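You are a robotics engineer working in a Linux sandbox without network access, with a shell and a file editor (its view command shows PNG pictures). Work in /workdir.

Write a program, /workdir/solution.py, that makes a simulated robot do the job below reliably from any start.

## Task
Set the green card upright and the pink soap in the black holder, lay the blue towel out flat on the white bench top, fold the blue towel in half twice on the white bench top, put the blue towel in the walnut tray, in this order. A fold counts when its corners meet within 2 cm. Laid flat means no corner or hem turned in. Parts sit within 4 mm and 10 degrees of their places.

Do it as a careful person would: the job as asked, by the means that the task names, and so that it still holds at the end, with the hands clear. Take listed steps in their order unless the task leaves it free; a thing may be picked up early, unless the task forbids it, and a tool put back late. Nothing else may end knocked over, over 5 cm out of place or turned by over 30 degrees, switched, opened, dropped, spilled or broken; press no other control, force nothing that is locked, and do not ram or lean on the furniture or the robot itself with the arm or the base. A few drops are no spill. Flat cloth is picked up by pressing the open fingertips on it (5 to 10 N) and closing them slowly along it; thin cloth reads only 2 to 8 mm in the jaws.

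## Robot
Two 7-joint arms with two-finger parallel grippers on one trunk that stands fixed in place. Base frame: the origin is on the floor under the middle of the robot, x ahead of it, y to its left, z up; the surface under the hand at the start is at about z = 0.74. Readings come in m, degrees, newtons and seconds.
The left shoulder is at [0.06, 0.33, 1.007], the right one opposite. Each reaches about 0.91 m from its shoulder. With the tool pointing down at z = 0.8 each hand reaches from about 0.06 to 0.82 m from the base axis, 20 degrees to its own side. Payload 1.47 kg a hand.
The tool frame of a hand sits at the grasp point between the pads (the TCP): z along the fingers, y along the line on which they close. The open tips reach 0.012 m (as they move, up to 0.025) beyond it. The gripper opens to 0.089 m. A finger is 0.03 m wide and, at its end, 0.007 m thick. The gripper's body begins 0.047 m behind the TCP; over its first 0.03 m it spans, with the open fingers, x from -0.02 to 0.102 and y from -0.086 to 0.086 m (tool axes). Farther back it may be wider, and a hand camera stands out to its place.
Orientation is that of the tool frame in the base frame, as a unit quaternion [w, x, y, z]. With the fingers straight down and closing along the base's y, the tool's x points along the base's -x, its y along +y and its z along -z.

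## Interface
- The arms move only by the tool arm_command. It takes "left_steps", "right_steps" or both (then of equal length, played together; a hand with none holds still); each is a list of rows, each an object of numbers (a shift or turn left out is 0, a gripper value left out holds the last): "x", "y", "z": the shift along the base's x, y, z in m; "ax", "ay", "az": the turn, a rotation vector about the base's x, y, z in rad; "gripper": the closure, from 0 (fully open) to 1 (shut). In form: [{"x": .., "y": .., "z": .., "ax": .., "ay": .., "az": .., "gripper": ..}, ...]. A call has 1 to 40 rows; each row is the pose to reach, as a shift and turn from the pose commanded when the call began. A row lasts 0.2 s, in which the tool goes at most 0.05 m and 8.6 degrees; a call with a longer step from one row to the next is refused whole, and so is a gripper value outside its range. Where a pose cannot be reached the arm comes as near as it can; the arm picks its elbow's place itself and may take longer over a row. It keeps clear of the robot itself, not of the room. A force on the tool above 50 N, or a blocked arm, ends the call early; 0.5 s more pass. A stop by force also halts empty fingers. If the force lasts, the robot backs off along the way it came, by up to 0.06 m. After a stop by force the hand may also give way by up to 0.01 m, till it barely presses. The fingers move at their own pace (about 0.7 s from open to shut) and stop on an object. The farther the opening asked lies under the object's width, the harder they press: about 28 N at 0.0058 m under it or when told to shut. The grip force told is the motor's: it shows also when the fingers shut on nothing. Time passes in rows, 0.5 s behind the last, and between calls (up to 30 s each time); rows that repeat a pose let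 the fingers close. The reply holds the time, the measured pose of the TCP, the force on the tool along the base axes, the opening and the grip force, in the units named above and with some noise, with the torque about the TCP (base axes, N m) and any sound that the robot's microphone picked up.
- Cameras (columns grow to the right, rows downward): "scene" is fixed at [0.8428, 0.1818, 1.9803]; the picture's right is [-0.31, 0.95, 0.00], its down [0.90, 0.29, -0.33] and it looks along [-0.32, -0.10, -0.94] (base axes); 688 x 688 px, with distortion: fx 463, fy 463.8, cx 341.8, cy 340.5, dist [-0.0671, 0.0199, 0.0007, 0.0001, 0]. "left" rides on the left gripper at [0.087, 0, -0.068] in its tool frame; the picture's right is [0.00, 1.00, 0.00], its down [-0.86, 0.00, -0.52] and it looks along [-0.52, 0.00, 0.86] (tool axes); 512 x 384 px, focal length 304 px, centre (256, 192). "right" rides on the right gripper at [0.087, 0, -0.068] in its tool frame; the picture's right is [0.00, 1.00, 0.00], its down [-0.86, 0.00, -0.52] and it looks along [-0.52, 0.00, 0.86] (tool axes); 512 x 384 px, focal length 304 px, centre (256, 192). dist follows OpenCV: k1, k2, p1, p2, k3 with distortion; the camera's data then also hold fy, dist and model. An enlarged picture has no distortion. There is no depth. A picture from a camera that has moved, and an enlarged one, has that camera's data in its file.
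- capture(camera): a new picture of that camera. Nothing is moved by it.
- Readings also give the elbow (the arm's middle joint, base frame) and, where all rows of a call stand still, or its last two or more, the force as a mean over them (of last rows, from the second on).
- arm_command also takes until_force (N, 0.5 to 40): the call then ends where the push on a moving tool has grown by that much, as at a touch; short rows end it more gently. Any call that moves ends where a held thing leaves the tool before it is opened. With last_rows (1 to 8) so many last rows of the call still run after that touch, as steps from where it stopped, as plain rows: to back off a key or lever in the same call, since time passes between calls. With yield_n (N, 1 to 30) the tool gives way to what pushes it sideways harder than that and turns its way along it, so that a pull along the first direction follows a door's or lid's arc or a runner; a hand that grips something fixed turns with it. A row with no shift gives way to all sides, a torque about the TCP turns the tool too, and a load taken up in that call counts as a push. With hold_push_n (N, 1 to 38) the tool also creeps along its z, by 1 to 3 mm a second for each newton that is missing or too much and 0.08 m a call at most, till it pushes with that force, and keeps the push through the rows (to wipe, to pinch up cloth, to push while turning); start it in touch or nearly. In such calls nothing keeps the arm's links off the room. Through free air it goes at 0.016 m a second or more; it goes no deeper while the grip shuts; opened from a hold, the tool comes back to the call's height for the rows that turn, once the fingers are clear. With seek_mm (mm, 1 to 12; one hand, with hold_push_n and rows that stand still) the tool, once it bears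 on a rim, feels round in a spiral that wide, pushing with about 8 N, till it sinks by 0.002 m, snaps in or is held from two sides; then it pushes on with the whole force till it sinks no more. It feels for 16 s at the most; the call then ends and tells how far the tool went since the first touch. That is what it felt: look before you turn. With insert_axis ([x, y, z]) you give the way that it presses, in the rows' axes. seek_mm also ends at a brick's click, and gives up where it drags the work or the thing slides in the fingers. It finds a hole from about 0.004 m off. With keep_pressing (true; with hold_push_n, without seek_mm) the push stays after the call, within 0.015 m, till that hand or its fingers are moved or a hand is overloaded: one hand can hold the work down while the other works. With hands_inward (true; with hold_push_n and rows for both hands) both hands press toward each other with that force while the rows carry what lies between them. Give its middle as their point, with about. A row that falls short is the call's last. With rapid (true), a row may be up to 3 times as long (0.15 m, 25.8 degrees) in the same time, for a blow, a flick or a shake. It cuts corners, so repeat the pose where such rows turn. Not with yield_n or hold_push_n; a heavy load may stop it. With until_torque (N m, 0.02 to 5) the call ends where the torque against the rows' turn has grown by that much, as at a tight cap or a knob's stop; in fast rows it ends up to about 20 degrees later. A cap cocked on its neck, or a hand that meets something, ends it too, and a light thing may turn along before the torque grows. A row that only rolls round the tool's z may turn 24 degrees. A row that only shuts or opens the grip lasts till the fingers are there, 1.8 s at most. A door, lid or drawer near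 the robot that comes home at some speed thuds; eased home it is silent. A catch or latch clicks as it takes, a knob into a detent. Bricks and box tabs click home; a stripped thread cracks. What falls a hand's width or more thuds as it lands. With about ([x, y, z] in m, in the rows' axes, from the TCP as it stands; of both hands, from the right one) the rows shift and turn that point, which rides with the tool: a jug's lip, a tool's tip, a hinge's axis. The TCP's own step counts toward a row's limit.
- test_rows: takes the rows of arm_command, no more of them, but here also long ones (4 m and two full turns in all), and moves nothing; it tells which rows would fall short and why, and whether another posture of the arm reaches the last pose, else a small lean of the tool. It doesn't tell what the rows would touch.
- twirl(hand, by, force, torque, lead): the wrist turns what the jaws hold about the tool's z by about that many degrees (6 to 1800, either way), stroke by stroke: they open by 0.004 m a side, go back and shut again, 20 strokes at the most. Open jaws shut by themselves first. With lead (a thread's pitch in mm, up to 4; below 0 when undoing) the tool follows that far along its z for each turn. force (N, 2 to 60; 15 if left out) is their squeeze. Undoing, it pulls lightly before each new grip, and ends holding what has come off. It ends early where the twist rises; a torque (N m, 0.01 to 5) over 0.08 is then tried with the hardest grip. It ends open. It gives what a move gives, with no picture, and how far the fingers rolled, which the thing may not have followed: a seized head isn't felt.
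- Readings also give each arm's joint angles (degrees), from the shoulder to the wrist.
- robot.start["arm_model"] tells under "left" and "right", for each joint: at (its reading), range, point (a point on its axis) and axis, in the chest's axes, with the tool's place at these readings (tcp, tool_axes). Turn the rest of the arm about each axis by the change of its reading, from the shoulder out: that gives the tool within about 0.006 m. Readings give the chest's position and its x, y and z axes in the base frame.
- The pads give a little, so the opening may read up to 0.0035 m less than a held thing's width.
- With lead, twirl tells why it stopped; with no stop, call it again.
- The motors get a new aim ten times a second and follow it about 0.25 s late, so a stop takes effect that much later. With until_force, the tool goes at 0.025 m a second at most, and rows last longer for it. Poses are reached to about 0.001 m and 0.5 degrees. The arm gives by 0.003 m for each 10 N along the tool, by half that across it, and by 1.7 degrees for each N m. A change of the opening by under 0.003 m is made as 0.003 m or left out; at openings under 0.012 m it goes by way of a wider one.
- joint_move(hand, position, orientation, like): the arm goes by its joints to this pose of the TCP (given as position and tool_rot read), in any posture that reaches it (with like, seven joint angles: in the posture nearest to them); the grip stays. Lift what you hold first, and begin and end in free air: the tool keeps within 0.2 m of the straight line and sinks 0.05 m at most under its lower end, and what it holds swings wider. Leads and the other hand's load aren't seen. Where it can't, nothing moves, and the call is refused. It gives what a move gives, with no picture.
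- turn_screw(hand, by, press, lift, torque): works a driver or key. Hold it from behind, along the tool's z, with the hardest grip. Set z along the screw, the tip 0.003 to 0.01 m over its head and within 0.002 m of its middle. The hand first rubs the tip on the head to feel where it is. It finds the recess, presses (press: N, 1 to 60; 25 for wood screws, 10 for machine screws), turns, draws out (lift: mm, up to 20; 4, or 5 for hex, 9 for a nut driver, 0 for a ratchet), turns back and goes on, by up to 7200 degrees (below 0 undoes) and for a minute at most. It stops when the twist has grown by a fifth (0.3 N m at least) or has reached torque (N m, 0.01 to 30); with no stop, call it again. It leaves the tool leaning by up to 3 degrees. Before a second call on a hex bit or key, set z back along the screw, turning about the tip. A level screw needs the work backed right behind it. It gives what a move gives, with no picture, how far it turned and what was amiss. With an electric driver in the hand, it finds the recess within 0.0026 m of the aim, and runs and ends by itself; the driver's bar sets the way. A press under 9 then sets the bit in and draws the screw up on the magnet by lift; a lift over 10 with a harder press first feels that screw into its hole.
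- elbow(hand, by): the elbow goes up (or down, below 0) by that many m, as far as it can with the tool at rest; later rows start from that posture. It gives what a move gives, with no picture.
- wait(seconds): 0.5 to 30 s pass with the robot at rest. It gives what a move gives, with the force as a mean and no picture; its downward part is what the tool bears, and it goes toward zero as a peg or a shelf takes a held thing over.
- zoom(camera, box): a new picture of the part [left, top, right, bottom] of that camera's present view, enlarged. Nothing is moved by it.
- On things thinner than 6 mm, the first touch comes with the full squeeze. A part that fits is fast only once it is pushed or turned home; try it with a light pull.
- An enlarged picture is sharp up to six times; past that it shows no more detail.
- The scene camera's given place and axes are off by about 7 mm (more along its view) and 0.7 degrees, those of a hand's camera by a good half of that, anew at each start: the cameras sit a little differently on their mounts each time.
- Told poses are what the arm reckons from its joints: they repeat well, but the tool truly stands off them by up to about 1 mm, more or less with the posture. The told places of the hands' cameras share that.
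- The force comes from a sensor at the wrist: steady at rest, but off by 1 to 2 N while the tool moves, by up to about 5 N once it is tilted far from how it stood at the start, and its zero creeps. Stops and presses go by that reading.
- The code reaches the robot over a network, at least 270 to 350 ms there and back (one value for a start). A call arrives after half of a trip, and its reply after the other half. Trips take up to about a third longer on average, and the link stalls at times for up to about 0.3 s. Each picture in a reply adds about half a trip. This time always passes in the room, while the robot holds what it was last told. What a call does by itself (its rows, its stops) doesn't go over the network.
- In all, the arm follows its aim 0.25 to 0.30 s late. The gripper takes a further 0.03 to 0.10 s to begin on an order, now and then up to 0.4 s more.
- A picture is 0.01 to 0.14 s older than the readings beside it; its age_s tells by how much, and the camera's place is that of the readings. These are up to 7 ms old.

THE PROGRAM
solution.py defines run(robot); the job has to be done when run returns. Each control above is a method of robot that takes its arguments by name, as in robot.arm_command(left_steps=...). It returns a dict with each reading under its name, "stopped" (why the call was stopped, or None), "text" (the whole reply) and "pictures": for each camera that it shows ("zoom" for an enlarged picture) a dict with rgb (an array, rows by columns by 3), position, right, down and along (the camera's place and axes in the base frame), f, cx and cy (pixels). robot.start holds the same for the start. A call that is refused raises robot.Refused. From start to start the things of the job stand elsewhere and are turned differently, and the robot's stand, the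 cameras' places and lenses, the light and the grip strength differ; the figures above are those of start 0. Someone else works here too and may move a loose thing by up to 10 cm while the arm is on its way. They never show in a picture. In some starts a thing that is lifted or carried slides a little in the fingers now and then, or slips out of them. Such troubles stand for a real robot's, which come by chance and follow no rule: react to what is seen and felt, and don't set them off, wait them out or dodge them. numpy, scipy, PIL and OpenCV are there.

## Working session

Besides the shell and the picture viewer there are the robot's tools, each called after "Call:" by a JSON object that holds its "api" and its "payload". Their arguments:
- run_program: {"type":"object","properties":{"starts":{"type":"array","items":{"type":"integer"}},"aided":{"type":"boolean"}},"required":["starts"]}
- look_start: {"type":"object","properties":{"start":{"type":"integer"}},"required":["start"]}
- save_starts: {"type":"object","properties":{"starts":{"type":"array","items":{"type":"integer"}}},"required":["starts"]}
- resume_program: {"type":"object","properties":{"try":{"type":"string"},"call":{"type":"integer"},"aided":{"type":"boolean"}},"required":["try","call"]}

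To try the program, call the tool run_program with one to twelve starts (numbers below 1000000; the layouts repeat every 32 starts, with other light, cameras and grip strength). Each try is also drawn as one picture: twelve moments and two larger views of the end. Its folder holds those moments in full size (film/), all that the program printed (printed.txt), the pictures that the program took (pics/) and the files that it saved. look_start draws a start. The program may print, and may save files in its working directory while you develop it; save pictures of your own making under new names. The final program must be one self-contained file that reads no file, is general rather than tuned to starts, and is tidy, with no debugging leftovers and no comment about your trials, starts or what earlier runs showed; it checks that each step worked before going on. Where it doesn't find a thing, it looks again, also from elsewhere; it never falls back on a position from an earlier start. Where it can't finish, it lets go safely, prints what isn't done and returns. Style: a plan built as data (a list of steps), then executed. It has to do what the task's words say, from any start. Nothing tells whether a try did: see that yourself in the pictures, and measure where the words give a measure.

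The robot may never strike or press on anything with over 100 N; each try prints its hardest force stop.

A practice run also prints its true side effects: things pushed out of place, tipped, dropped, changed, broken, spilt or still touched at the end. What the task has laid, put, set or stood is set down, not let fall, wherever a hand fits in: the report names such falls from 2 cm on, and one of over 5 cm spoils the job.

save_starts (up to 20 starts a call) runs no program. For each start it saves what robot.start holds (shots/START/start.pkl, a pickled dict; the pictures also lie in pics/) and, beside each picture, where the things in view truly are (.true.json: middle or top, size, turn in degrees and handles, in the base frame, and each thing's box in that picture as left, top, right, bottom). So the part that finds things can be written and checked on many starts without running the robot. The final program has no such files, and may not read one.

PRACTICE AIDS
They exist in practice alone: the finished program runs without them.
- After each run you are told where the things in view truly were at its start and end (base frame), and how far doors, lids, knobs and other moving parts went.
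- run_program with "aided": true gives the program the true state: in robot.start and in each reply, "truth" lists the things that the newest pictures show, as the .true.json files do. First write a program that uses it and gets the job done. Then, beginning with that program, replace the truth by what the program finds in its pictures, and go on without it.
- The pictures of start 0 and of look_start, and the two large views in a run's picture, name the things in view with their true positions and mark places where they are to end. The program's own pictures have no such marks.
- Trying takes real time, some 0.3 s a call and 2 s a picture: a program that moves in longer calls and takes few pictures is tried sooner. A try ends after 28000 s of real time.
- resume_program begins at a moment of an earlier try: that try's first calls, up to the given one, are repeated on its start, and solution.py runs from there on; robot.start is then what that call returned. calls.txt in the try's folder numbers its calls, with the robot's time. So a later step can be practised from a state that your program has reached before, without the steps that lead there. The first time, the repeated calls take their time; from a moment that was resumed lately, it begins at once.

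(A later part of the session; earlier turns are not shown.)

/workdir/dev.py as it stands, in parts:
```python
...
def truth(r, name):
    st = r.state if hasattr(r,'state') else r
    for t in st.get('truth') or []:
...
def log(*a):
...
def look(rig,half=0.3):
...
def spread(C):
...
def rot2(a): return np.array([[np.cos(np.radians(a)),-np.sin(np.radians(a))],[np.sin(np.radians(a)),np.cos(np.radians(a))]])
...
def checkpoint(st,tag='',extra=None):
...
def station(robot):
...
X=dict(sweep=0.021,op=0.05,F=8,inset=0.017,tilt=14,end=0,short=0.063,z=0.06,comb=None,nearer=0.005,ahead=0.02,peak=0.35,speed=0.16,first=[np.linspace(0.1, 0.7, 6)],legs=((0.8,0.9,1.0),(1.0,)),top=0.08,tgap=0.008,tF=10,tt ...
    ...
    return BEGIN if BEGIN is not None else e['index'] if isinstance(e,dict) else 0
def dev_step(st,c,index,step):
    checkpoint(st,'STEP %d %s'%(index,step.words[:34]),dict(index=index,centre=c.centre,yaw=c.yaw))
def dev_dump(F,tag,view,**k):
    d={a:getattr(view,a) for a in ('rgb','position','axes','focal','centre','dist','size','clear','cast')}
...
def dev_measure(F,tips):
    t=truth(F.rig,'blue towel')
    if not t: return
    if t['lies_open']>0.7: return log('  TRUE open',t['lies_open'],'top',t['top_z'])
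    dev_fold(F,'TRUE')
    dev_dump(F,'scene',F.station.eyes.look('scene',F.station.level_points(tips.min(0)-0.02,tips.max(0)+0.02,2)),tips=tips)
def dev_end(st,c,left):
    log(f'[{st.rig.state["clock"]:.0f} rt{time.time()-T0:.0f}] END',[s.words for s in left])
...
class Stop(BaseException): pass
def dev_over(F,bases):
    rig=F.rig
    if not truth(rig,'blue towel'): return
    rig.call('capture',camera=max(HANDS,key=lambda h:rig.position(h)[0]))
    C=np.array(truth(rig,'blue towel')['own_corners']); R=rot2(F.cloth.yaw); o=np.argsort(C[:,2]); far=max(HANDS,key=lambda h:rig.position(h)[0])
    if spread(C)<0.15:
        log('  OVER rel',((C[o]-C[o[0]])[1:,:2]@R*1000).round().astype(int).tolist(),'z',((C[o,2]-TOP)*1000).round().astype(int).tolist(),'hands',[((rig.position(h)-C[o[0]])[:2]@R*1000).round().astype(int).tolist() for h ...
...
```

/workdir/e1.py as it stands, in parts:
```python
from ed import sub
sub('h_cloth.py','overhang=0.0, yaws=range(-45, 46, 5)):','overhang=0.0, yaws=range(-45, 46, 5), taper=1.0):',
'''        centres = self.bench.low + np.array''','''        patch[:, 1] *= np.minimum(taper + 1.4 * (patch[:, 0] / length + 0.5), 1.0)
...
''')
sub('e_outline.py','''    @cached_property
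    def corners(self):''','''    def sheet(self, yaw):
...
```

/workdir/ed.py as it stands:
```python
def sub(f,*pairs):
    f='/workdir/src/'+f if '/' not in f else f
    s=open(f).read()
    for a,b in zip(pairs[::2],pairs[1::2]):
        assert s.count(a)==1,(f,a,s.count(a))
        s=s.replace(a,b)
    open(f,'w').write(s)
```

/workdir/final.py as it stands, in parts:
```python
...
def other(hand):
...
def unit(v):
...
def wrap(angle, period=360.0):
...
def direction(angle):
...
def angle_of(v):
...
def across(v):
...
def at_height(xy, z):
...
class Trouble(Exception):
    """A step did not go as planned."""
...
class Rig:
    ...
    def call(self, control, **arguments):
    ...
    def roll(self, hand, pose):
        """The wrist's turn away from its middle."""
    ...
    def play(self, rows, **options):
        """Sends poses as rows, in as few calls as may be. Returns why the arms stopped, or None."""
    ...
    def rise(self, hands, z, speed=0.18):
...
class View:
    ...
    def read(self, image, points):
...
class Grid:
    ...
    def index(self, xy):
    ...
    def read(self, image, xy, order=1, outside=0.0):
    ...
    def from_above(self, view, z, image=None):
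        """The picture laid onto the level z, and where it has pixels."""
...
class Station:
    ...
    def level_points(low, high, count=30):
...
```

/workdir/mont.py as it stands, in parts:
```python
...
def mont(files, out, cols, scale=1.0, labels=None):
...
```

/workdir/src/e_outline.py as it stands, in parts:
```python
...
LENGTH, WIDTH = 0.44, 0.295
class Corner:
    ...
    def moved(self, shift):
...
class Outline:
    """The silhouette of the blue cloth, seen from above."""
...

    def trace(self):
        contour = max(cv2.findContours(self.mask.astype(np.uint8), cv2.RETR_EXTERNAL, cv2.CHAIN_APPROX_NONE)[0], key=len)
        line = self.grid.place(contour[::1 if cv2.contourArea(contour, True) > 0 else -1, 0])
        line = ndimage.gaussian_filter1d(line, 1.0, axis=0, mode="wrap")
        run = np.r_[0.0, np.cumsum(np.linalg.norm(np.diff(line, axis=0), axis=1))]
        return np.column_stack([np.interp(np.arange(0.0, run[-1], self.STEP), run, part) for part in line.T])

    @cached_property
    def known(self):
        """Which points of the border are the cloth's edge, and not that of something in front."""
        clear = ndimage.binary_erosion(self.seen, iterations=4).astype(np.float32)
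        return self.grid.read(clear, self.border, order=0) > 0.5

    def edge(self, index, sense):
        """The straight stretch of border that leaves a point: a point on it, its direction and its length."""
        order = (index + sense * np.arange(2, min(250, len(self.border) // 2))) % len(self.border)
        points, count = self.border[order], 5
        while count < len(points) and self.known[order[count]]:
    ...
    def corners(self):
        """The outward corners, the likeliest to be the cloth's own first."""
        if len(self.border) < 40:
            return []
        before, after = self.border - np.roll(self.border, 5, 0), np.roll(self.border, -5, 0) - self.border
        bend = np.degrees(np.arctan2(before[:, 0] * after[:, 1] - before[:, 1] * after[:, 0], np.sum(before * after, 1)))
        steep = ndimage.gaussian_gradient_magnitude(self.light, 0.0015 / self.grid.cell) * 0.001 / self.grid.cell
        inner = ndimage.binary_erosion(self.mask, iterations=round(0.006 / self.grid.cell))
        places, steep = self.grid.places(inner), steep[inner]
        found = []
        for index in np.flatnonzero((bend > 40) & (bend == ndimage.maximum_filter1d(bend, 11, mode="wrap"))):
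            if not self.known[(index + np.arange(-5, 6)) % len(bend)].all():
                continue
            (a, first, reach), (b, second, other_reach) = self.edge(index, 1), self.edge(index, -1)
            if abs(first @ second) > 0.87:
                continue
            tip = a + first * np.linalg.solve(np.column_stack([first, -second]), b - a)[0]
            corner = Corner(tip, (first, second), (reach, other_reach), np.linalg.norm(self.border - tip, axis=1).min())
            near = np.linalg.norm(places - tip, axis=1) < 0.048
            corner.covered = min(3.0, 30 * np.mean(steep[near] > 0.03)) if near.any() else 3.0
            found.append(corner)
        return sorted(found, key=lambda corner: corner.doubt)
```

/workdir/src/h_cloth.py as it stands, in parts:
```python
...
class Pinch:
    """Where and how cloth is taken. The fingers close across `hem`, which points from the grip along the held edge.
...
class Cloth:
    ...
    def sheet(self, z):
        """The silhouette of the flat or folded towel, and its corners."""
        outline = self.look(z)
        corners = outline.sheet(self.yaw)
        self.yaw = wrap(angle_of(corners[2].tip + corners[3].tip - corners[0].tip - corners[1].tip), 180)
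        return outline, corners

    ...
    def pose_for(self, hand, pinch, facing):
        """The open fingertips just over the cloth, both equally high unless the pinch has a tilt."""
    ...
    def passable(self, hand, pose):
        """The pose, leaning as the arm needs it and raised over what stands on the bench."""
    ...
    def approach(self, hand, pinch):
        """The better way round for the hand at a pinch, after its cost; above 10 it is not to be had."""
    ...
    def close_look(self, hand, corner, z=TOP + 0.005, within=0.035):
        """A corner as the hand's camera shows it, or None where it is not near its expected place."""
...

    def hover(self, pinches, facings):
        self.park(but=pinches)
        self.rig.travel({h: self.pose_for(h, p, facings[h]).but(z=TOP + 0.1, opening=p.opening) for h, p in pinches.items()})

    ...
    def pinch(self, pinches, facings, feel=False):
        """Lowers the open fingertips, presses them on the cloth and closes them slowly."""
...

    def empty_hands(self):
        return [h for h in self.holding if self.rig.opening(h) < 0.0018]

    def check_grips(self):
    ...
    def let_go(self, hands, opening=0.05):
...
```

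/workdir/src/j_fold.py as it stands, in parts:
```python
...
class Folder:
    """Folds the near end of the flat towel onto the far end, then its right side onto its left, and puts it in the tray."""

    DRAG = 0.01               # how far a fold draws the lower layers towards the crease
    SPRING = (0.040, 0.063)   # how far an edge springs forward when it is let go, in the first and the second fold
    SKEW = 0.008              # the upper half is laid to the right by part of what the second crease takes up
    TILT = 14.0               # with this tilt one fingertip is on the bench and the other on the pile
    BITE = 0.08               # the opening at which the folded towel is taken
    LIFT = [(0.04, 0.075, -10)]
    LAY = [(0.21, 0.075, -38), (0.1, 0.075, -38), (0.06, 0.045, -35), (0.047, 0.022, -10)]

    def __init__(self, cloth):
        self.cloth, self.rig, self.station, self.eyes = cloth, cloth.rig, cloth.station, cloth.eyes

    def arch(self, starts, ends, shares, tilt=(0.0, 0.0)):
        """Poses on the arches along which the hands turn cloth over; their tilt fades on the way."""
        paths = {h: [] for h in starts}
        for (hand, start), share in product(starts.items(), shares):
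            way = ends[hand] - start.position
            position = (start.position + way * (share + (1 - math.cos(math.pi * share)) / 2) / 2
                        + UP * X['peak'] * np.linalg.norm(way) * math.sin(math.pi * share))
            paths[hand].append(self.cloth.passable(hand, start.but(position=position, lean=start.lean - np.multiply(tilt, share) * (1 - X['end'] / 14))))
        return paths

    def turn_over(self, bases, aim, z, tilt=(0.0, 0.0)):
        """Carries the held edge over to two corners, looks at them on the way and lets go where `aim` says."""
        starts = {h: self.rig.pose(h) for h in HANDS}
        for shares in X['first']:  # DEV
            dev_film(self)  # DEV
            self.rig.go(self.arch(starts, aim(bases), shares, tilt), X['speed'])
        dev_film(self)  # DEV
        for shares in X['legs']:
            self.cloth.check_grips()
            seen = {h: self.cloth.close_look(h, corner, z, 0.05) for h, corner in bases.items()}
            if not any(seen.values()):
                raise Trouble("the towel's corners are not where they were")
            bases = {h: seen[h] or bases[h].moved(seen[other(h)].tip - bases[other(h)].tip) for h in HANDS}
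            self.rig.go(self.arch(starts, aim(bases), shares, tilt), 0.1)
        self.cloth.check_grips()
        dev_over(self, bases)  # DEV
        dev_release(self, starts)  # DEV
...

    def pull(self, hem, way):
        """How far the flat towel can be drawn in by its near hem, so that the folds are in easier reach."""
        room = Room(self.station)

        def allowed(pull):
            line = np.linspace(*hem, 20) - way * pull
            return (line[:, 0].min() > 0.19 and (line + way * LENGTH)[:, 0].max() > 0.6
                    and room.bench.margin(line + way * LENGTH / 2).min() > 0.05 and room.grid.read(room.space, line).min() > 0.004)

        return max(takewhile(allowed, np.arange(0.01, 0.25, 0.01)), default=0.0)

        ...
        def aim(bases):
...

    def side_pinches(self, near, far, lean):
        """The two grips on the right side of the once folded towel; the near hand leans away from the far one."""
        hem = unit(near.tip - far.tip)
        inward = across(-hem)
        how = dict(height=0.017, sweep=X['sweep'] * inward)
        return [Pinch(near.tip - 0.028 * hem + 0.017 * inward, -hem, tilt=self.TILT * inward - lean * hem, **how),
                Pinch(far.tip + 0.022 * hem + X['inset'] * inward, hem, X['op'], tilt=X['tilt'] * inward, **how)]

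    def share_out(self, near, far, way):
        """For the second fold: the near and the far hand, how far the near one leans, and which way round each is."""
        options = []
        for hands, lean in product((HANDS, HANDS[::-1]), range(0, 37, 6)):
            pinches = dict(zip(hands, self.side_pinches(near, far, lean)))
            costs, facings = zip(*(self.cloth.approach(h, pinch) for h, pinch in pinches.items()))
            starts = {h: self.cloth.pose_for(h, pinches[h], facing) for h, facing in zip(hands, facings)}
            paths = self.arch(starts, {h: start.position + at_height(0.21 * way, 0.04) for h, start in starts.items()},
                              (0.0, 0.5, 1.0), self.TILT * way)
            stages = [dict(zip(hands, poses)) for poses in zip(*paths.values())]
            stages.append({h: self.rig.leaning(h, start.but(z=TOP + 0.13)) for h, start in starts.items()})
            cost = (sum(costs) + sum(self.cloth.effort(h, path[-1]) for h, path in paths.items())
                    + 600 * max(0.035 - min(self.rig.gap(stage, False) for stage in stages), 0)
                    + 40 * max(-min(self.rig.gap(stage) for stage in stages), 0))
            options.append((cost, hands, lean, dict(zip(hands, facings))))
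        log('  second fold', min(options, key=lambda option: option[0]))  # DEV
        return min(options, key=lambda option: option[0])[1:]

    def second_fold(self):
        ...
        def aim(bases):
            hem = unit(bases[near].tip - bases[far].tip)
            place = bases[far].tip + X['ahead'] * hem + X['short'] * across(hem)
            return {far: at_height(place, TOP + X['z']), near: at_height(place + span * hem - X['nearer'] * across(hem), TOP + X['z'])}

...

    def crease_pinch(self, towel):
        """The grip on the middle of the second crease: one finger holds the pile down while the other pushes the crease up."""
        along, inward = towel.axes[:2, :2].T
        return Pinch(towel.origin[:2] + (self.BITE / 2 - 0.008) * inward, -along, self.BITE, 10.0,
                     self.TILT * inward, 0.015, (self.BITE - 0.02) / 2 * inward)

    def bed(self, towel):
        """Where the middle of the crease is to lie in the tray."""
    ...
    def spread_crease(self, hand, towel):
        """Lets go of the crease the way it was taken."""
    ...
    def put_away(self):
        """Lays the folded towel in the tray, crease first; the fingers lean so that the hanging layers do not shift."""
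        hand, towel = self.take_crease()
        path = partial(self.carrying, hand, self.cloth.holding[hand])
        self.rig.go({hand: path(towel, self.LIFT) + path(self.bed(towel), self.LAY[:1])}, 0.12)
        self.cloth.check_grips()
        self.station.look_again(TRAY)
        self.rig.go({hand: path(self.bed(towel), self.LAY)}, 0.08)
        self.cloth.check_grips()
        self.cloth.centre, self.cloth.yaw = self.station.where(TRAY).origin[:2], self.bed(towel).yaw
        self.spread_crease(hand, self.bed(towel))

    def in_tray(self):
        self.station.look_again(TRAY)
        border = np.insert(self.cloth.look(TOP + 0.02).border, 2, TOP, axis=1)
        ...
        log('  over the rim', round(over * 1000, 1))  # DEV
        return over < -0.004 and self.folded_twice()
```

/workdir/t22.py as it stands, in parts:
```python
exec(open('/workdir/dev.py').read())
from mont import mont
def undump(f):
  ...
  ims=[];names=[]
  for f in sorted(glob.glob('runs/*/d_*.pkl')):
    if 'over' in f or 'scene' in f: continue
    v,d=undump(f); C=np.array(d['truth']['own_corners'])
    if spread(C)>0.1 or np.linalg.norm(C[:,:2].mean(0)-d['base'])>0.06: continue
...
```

View /workdir/v/a.png

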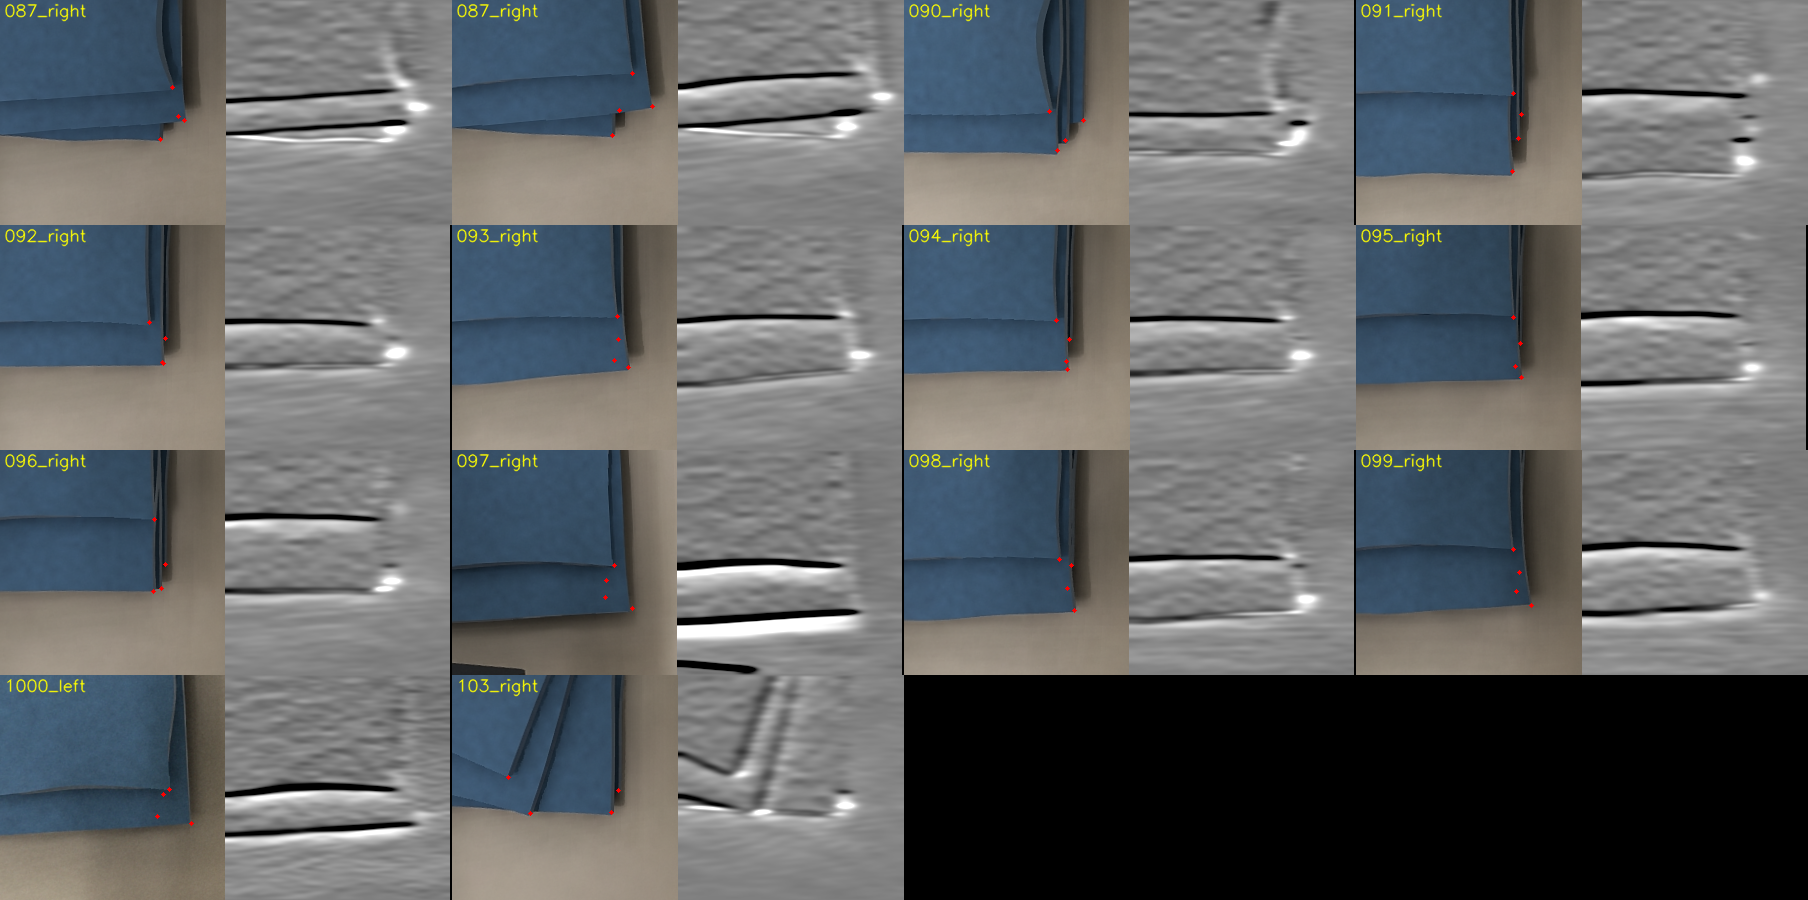

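```bash
cd /workdir; python3 - <<'EOF'
from ed import sub
sub('e_outline.py','''    @cached_property
    def corners(self):
''','''    def steepness(self, blur):
        """By what share the brightness changes in a millimetre; it is high where one layer ends on another."""
        return ndimage.gaussian_gradient_magnitude(self.light, blur / self.grid.cell) * 0.001 / self.grid.cell

    def layers(self, inward):
        """At the open corner of a pile: the tip of the top layer, and the tips that stand out furthest."""
        reach = round(0.055 / self.grid.cell)
        cells = np.dstack(np.mgrid[-reach:reach + 1, -reach:reach + 1][::-1])
        depth = np.linalg.norm(cells, axis=2)
        wedge = ((cells @ inward >= 0.8 * depth) & (depth <= reach)).astype(np.float32)
        rough = (~self.mask | (self.steepness(0.0008) > 0.035)).astype(np.float32)
        smooth = self.grid.places(self.mask & (cv2.filter2D(rough, -1, wedge, borderType=cv2.BORDER_CONSTANT) < 3.5))
        if not len(smooth):
            raise Trouble("the top layer of the towel is not smooth")
        outer = [self.border[np.argmin(self.border @ direction(angle_of(inward) + swing))] for swing in (-25, 0, 25)]
        return smooth[np.argmin(smooth @ inward)], np.array(outer)

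    @cached_property
    def corners(self):
''','''        steep = ndimage.gaussian_gradient_magnitude(self.light, 0.0015 / self.grid.cell) * 0.001 / self.grid.cell
        inner = ndimage.binary_erosion(self.mask, iterations=round(0.006 / self.grid.cell))
        places, steep = self.grid.places(inner), steep[inner]
''','''        inner = ndimage.binary_erosion(self.mask, iterations=round(0.006 / self.grid.cell))
        places, steep = self.grid.places(inner), self.steepness(0.0015)[inner]
''')
EOF
cat > t23.py <<'EOF'
from t22 import *
ims=[];names=[]
for f in sorted(glob.glob('runs/*/d_*.pkl')):
    if 'over' in f: continue
    v,d=undump(f); C=np.array(d['truth']['own_corners']); c=C[:,:2].mean(0)
    if spread(C)>0.1: continue
    if 'scene' not in f and np.linalg.norm(c-d['base'])>0.06: continue
    v.bench=None
    R=rot2(d['yaw']); inw=-R@unit([1,1])
    if 'scene' in f and np.linalg.norm(d['tips'][3]-c)>0.04: continue
    O=Outline(v,c+0.02*inw,0.1,TOP+0.018)
    try: top,outer=O.layers(inw)
    except Trouble as e: print(f,e); continue
    o=np.argsort(C[:,2]); P=np.vstack([top,outer])
    vis=C[o][1:]
    print(f[5:8],f[-14:-4],'top err',((top-C[o[-1],:2])@R*1000).round(),'gap est %.1f true %.1f'%((((outer-top)@R)[:,1]).max()*1000,(((C[:,:2]-C[o[-1],:2])@R)[:,1]).max()*1000),'spread est %.1f true %.1f'%(spread(P)*1000,spread(C)*1000))
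    im=np.ascontiguousarray(O.grid.from_above(v,TOP+0.018)[0][...,::-1]); im[(O.steepness(0.0008)>0.035)]=(255,255,255)
    for q in P: cv2.circle(im,tuple(np.round(O.grid.index(q)).astype(int).tolist()),2,(0,0,255),-1)
    ims.append(im); names.append(f[5:8]+f[-10:-4])
mont(ims,'v/a.png',8,1,names)
EOF
python3 t23.py
```

```text
087 _129_right top err [-7.  2.] gap est 19.6 true 24.1 spread est 19.6 true 25.3
087 _136_scene top err [-1. -3.] gap est 18.7 true 23.9 spread est 20.8 true 25.3
087 _138_scene top err [-1. -3.] gap est 18.7 true 23.9 spread est 20.8 true 25.3
087 _140_scene top err [-1. -3.] gap est 18.7 true 23.9 spread est 20.8 true 25.3
087 _248_right top err [-17.   1.] gap est 24.7 true 28.2 spread est 25.4 true 30.1
087 _255_scene top err [ 1. -5.] gap est 24.3 true 27.5 spread est 28.0 true 30.1
087 _257_scene top err [ 1. -4.] gap est 23.3 true 27.6 spread est 27.3 true 30.1
087 _259_scene top err [ 1. -4.] gap est 23.3 true 27.5 spread est 27.1 true 30.1
090 _134_right top err [-6.  2.] gap est 15.6 true 18.0 spread est 18.1 true 18.0
091 _253_right top err [-3.  0.] gap est 32.6 true 34.0 spread est 32.6 true 34.1
092 _254_right top err [-3.  0.] gap est 16.5 true 19.0 spread est 17.7 true 19.1
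093 _254_right top err [-3.  1.] gap est 21.5 true 21.9 spread est 21.9 true 22.2
094 _248_right top err [-4.  0.] gap est 19.8 true 20.9 spread est 20.3 true 21.2
095 _249_right top err [-2. -1.] gap est 25.5 true 25.0 spread est 25.7 true 25.1
096 _249_right top err [-2. -0.] gap est 28.4 true 30.0 spread est 28.5 true 30.1
097 _249_right top err [-3. -1.] gap est 18.8 true 16.9 spread est 20.1 true 18.4
098 _249_right top err [-15.  -1.] gap est 22.7 true 21.9 spread est 28.1 true 22.4
099 _249_right top err [-3. -1.] gap est 22.5 true 22.9 spread est 23.7 true 23.8
100 d_250_left top err [-8. -1.] gap est 15.4 true 14.9 spread est 20.2 true 17.2
runs/103_start57/d_250_right.pkl the top layer of the towel is not smooth
```

View /workdir/v/a.png

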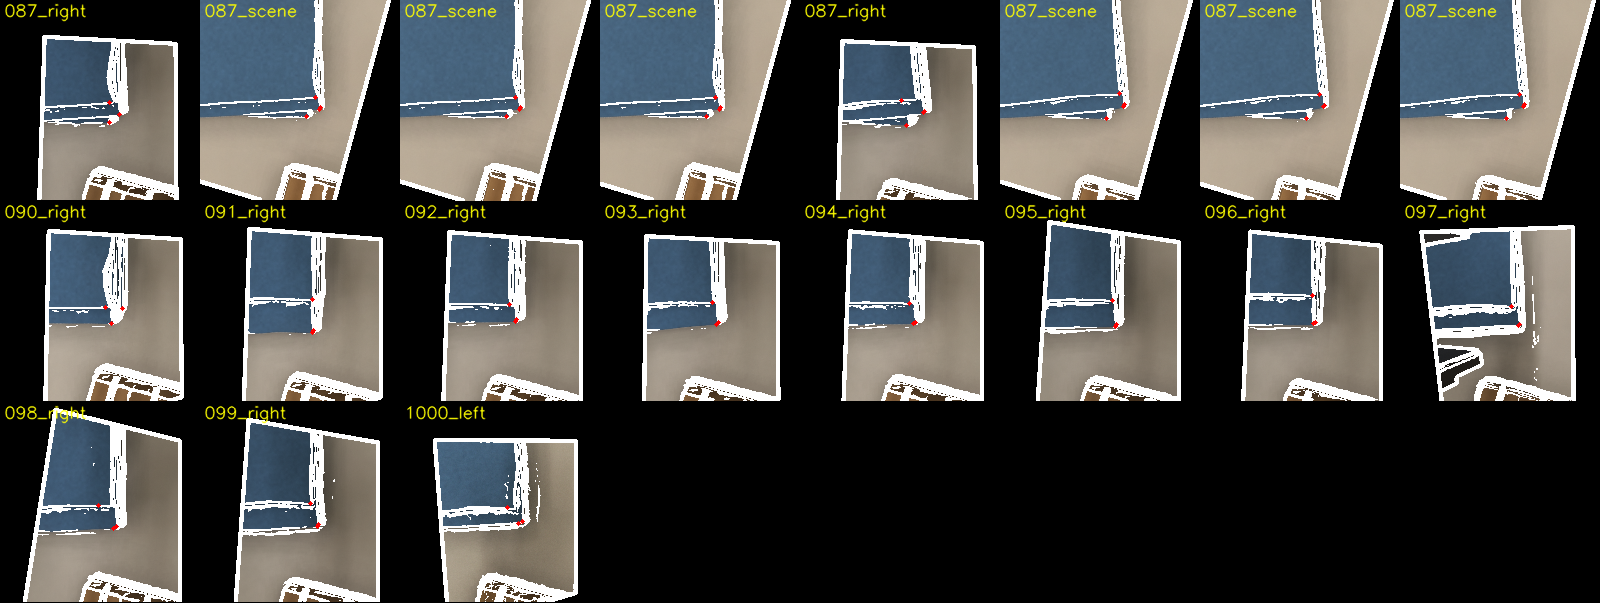

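```bash
cd /workdir; python3 - <<'EOF'
from ed import sub
import re
sub('e_outline.py','''        rough = (~self.mask | (self.steepness(0.0008) > 0.035)).astype(np.float32)
''','''        steep = self.steepness(0.0008)
        labels = ndimage.label(~self.mask | (steep > max(0.035, 4 * np.median(steep[self.mask]))), np.ones((3, 3)))[0]
        rough = ((labels > 0) & (np.bincount(labels.ravel())[labels] > 12)).astype(np.float32)
''')
sub('h_cloth.py',"        self.yaw = wrap(angle_of(corners[2].tip + corners[3].tip - corners[0].tip - corners[1].tip), 180)\n",
"        self.yaw = angle_of(corners[2].tip + corners[3].tip - corners[0].tip - corners[1].tip)\n",
'''    def hover(self, pinches, facings):
''','''    def layers(self, camera, corner, z):
        """At a corner of the folded towel: the tip of the top layer, and the tips that stand out furthest."""
        middle = corner.tip + 0.025 * corner.inward
        view = self.eyes.look(camera, self.station.level_points(middle - 0.075, middle + 0.075, 2))
        top, outer = Outline(view, middle, 0.1, z).layers(corner.inward)
        dev_layers(self, camera, view, corner, z, top, outer)  # DEV
        return top, outer

    def hover(self, pinches, facings):
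''')
s=open('src/j_fold.py').read()
a=s.index('    def arch('); b=s.index('    def pull(')
s=s[:a]+'''    def arch(self, starts, ends, shares, tilt=(0.0, 0.0)):
        """Poses on the arches along which the hands turn cloth over; their tilt fades on the way."""
        paths = {h: [] for h in starts}
        for (hand, start), share in product(starts.items(), shares):
            way = ends[hand] - start.position
            position = (start.position + way * (share + (1 - math.cos(math.pi * share)) / 2) / 2
                        + UP * 0.35 * np.linalg.norm(way) * math.sin(math.pi * share))
            paths[hand].append(self.cloth.passable(hand, start.but(position=position, lean=start.lean - np.multiply(tilt, share))))
        return paths

    def turn_over(self, bases, aim, z, tilt=(0.0, 0.0)):
        """Carries the held edge over to two corners and lets go where `aim` says. Returns the corners as seen on the way."""
        starts = {h: self.rig.pose(h) for h in HANDS}
        self.rig.go(self.arch(starts, aim(bases), np.linspace(0.1, 0.7, 6), tilt), 0.12)
        self.cloth.check_grips()
        seen = {h: self.cloth.close_look(h, corner, z, 0.05) for h, corner in bases.items()}
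        if not any(seen.values()):
            raise Trouble("the towel's corners are not where they were")
        bases = {h: seen[h] or bases[h].moved(seen[other(h)].tip - bases[other(h)].tip) for h in HANDS}
        self.rig.go(self.arch(starts, aim(bases), (0.8, 0.9, 1.0), tilt), 0.08)
        self.cloth.check_grips()
        dev_over(self, bases)  # DEV
        self.cloth.let_go(HANDS)
        return bases

'''+s[b:]
a=s.index('    def side_pinches('); b=s.index('    def share_out(')
s=s[:a]+'''    def side_pinches(self, near, far, lean):
        """The two grips on the right side of the once folded towel; the near hand leans away from the far one."""
        hem = unit(near.tip - far.tip)
        inward = across(-hem)
        how = dict(height=0.017, sweep=0.021 * inward)
        return [Pinch(near.tip - 0.028 * hem + 0.017 * inward, -hem, tilt=self.TILT * inward - lean * hem, **how),
                Pinch(far.tip + 0.022 * hem + 0.017 * inward, hem, tilt=self.TILT * inward, **how)]

'''+s[b:]
a=s.index("            place = bases[far].tip + X['ahead']"); b=s.index('    def crease_pinch(')
s=s[:a]+'''            place = bases[far].tip + 0.02 * hem + self.SPRING[1] * across(hem)
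            return {far: at_height(place, TOP + 0.06), near: at_height(place + span * hem, TOP + 0.06)}

        shift = way * self.DRAG / 2
        self.cloth.centre = self.cloth.centre + shift + way * WIDTH / 4
        base = self.turn_over({near: near_left.moved(shift), far: far_left.moved(shift)}, aim, TOP + 0.01, self.TILT * way)[far]
        corner = far_left.moved(base.tip - far_left.tip)
        self.overhang = ((self.cloth.layers(far, corner, TOP + 0.015)[1] - base.tip) @ way).max()
        log('  overhang %.1f' % (self.overhang * 1000))  # DEV
        self.smooth(corner, 0.0)

    def smooth(self, corner, floor):
        """Walks the top layer out to the open corner with two fingertips, in strokes, till it follows no further."""
        along = direction(self.cloth.yaw)
        way, lags = across(along), [1.0]

        def stroke(top):
            return Pinch(top - 0.027 * along - 0.034 * way, -along, 0.042, 4.5, height=floor + 0.018)

        _, facing, hand = min((*self.cloth.approach(h, stroke(corner.tip)), h) for h in HANDS)
        for _ in range(4):
            self.cloth.hover({hand: stroke(corner.tip - 0.01 * way)}, {hand: facing})
            top, outer = self.cloth.layers(hand, corner, TOP + floor + 0.018)
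            lags.append(((outer - top) @ way).max())
            if lags[-1] < 0.009 or lags[-1] > lags[-2] - 0.003:
                break
            self.cloth.walk(hand, stroke(top), facing, min(lags[-1] - 0.003, 0.016) * way)
            corner = corner.moved(outer[1] - corner.tip)

    def spread(self, corner, z):
        """How far apart the layers' tips are at a corner."""
        tips = np.vstack(self.cloth.layers("scene", corner, z))
        return distance_matrix(tips, tips).max()

    def folded(self, sides, open_corners, z):
        """Whether the towel has its near, right, far and left side of these lengths, and its corners meet."""
        outline, corners = self.cloth.sheet(z)
        tips = np.array([corner.tip for corner in corners])
        lengths, filled = np.linalg.norm(tips - np.roll(tips, -1, 0), axis=1), outline.area / cv2.contourArea(tips.astype(np.float32))
        log('  sides', (lengths * 1000).round(1), 'filled %.3f yaw %.0f' % (filled, self.cloth.yaw), tips.mean(0).round(3))  # DEV
        dev_measure(self, tips)  # DEV
        return (np.all(np.abs(lengths - sides) < 0.02) and 0.94 < filled < 1.16
                and all(self.spread(corners[index], z) < self.MEET for index in open_corners))

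    def folded_once(self):
        return self.folded((0.295, 0.215, 0.3, 0.215), (2, 3), TOP + 0.01)

    def folded_twice(self, floor=0.0):
        return self.folded((0.14, 0.217, 0.14, 0.217), (2 + 1,), TOP + floor + 0.018) and self.overhang < 0.014

'''.replace('(2 + 1,)','(3,)')+s[b:]
s=s.replace('''        self.spread_crease(hand, self.bed(towel))

    def in_tray''','''        self.spread_crease(hand, self.bed(towel))
        self.smooth(self.cloth.sheet(TOP + 0.02)[1][3], self.FLOOR)

    def in_tray''').replace("return over < -0.004 and self.folded_twice()","return over < -0.004 and self.folded_twice(self.FLOOR)")
s=s.replace("SPRING = (0.040, 0.063)","SPRING = (0.041, 0.058)").replace("SKEW = 0.008              # the upper half is laid to the right by part","SKEW = 0.005              # the upper half is laid to the left by part")
s=s.replace("    LIFT = [","    FLOOR = 0.005             # the height of the tray's floor\n    MEET = 0.019              # how far apart corners may look that meet\n    LIFT = [")
s=s.replace("cloth.station, cloth.eyes\n","cloth.station, cloth.eyes\n        self.overhang = 0.0\n",1)
open('src/j_fold.py','w').write(s)
sub('h_cloth.py','''    def empty_hands(self):
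''','''    def walk(self, hand, pinch, facing, step):
        """Presses the open fingertips on the top layer and moves it by a step, first with one finger, then with the other."""
        pose, shares = self.pose_for(hand, pinch, facing), np.r_[np.zeros(3), np.linspace(0, 1, 11), 1.0]
        self.rig.go({hand: [pose]}, 0.12)
        self.rig.play({hand: [pose.but(at_height(step * share, 0.0), opening=pinch.opening - np.linalg.norm(step) * (1 - abs(1 - 2 * share)))
                              for share in shares]}, hold_push_n=pinch.force)
        self.rig.rise([hand], TOP + 0.1, 0.1)

    def empty_hands(self):
''')
sub('/workdir/dev.py',"    rig.call('capture',camera=max(HANDS,key=lambda h:rig.position(h)[0]))\n    C=np","    rig.call('capture',camera=max(HANDS,key=lambda h:rig.position(h)[0]))\n    C=np",
"    dev_dump(F,'scene',F.station.eyes.look('scene',F.station.level_points(tips.min(0)-0.02,tips.max(0)+0.02,2)),tips=tips)\n","",
'''def dev_step(st,c,index,step):
    checkpoint(st,'STEP %d %s'%(index,step.words[:34]),dict(index=index,centre=c.centre,yaw=c.yaw))
''','''STOP_AT=None; MAXT=1500; MAXBACK=1; _seen=[]
def dev_step(st,c,index,step):
    checkpoint(st,'STEP %d %s'%(index,step.words[:34]),dict(index=index,centre=c.centre,yaw=c.yaw))
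    _seen.append(index); back=sum(b<a for a,b in zip(_seen,_seen[1:]))
    if index==STOP_AT or back>MAXBACK or st.rig.state['clock']-st.rig.robot.start['clock']>MAXT: log('STOPPED'); raise Stop()
_run=run
def run(robot):
    try: _run(robot)
    except Stop: pass
''')
EOF
cat >> dev.py <<'EOF'
def dev_layers(c,camera,view,corner,z,top,outer):
    t=truth(c.rig,'blue towel'); R=rot2(c.yaw); P=np.vstack([top,outer]); est=((outer-top)@R*1000).round().astype(int).tolist()
    d={a:getattr(view,a) for a in ('rgb','position','axes','focal','centre','dist','size','clear','cast')}
    pickle.dump(dict(view=d,truth=t,yaw=c.yaw,base=corner.tip,inward=corner.inward,z=z),open(f'l_{c.rig.n:03d}_{camera}.pkl','wb'))
    if not t or 'own_corners' not in t: return log('  layers',c.rig.n,camera,'est',est,'%.1f'%(spread(P)*1000))
    C=np.array(t['own_corners']); C=C[np.linalg.norm(C[:,:2]-corner.tip,axis=1)<0.1]; C=C[np.argsort(C[:,2])]
    if len(C): log('  layers',c.rig.n,camera,'est',est,'%.1f'%(spread(P)*1000),'| true',((C[1:,:2]-C[0,:2])@R*1000).round().astype(int).tolist(),'SPREAD %.1f'%(spread(C)*1000),'top err',((top-C[-1,:2])@R*1000).round().astype(int).tolist())
EOF
grep -n "X\[" src/*.py; grep -n "dev_after\|dev_film\|dev_release" src/*.py
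cat > solution.py <<'EOF'
exec(open('/workdir/dev.py').read())
MAXBACK=0
EOF
echo 0 > variant; cat lg.sh
```

```text
#!/bin/bash
# lg.sh RUN [starts]
r=$1; shift
for d in runs/${r}_start*; do s=${d##*start}; if [ $# -gt 0 ] && ! [[ " $* " == *" $s "* ]]; then continue; fi; echo "== $s"; grep -v -E '^(in hand|   err|lowered|true up)' $d/log.txt | sed -E 's/F=\[[^]]*\] //g; s/ +/ /g; s/; the commanded.*one//' | cut -c1-${W:-170}; done
```

Call:
{"api": "resume_program", "payload": {"try": "087_start57", "call": 233, "aided": true}}

```text
start 57: the program ran to its end; ended at 667 s after 61 calls; force stops 0; side effects: none; picture: runs/108_start57/film.png
truly, at the start (base frame, m): black holder middle [0.454, 0.364, 0.755], turned 7.0 degrees; green card middle [0.608, 0.286, 0.783], turned -75.0 degrees; pink soap middle [0.418, 0.2, 0.749], turned -164.0 degrees; blue towel middle [0.457, 0.03, 0.761], its own corners [[0.387, 0.034, 0.743], [0.47, -0.077, 0.743], [0.591, 0.126, 0.743], [0.344, 0.035, 0.766]], 28% lying open; white bench top top [0.629, 0.0, 0.74], turned -90.0 degrees; tray top [0.563, -0.332, 0.745], turned -75.0 degrees; cream card middle [0.648, 0.297, 0.783], turned -75.0 degrees; oak card rack middle [0.649, 0.297, 0.751], turned -75.0 degrees; red card middle [0.689, 0.309, 0.783], turned -75.0 degrees; walnut tray middle [0.563, -0.332, 0.752], turned -75.0 degrees
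truly, at the end (base frame, m): black holder middle [0.454, 0.364, 0.755], turned 7.0 degrees; green card middle [0.45, 0.398, 0.791], turned 7.0 degrees; pink soap middle [0.456, 0.346, 0.765], turned -173.0 degrees; blue towel middle [0.567, -0.332, 0.757], its own corners [[0.652, -0.232, 0.759], [0.646, -0.233, 0.754], [0.647, -0.24, 0.748], [0.654, -0.242, 0.765]], 27% lying open; white bench top top [0.629, 0.0, 0.74], turned -90.0 degrees; tray top [0.563, -0.332, 0.745], turned -75.0 degrees; walnut tray middle [0.563, -0.332, 0.752], turned -75.0 degrees
```

```bash
cd /workdir; W=220 ./lg.sh 108 | grep -v -E "look|close|survey"
```

```text
== 57
resumed /workdir/runs/087_start57/ck_233.pkl
[540 rt1] CK 233 STEP 5 fold the blue towel in half again
 second fold (np.float64(6.603535448320671), ('left', 'right'), 0, {'left': 180, 'right': 180})
[562.5 rt47] pinched lean [14, 14] l: p=[ 0.445 -0.1 0.744] o=0.0137 r: p=[ 0.606 -0.098 0.745] o=0.0082
 OVER rel [[-1, 9], [-5, -49], [2, -46]] z [3, 11, 69, 77] hands [[-20, -47], [-181, -51]] seen [-1.0, 11.0] base [629.0, 158.0] [0.007, 0.0137]
 layers 248 right est [[5, 21], [5, 21], [3, 22]] 22.1 | true [[0, 9], [4, 8], [2, -15]] SPREAD 24.1 top err [-4, 1]
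 overhang -3.1
 layers 252 left est [[4, 20], [3, 22], [3, 22]] 21.8 | true [[0, 9], [4, 8], [2, -15]] SPREAD 24.1 top err [-2, 0]
 layers 257 left est [[3, 18], [3, 18], [1, 19]] 19.0 | true [[-2, 8], [2, 8], [2, -12]] SPREAD 20.4 top err [-2, 1]
 sides [138.7 214.8 154.9 217.5] filled 1.086 yaw 3 [0.522 0.085]
[601 rt125] TRUE layers [[0, 0], [-2, 8], [2, 8], [1, -12]] z [3, 8, 14, 20] # [2, 1, 0, 3] SPREAD 20.4 open 0.27 top 0.772
 layers 262 scene est [[1, 17], [1, 17], [0, 18]] 17.9 | true [[-2, 8], [2, 8], [1, -12]] SPREAD 20.4 top err [-1, -4]
[601 rt126] CK 262 STEP 6 put the blue towel in the walnut t
 carrier [(np.float64(187.66446687682836), 'left', 180), (np.float64(23.698823419948866), 'right', 180)]
[615.9 rt147] pinched lean [14] l: p=[0.299 0.52 1. ] o=0.0417 r: p=[0.528 0.079 0.748] o=0.0175
 again walnut tray [0. 0. 0.] True
 layers 277 right est [[5, 10], [5, 12], [3, 13]] 13.0 | true [[-1, 6], [7, 6], [5, -8]] SPREAD 15.8 top err [-4, 2]
 layers 282 right est [[5, 7], [4, 9], [3, 10]] 10.0 | true [[0, 6], [7, 6], [6, -5]] SPREAD 12.0 top err [-4, 1]
 layers 287 right est [[4, 7], [3, 9], [1, 10]] 10.0 | true [[1, 7], [7, 7], [6, -4]] SPREAD 12.0 top err [-3, 1]
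 again walnut tray [0. 0. 0.] True
 over the rim -33.4
 sides [138.4 211.9 146.2 216.7] filled 1.075 yaw 16 [ 0.569 -0.335]
[663 rt257] TRUE layers [[0, 0], [1, 7], [7, 6], [6, -4]] z [8, 14, 19, 25] # [2, 1, 0, 3] SPREAD 12.0 open 0.27 top 0.781
 layers 294 scene est [[1, 11], [1, 11], [1, 11]] 11.4 | true [[1, 7], [7, 6], [6, -4]] SPREAD 12.0 top err [1, -5]
[663 rt258] END []
```

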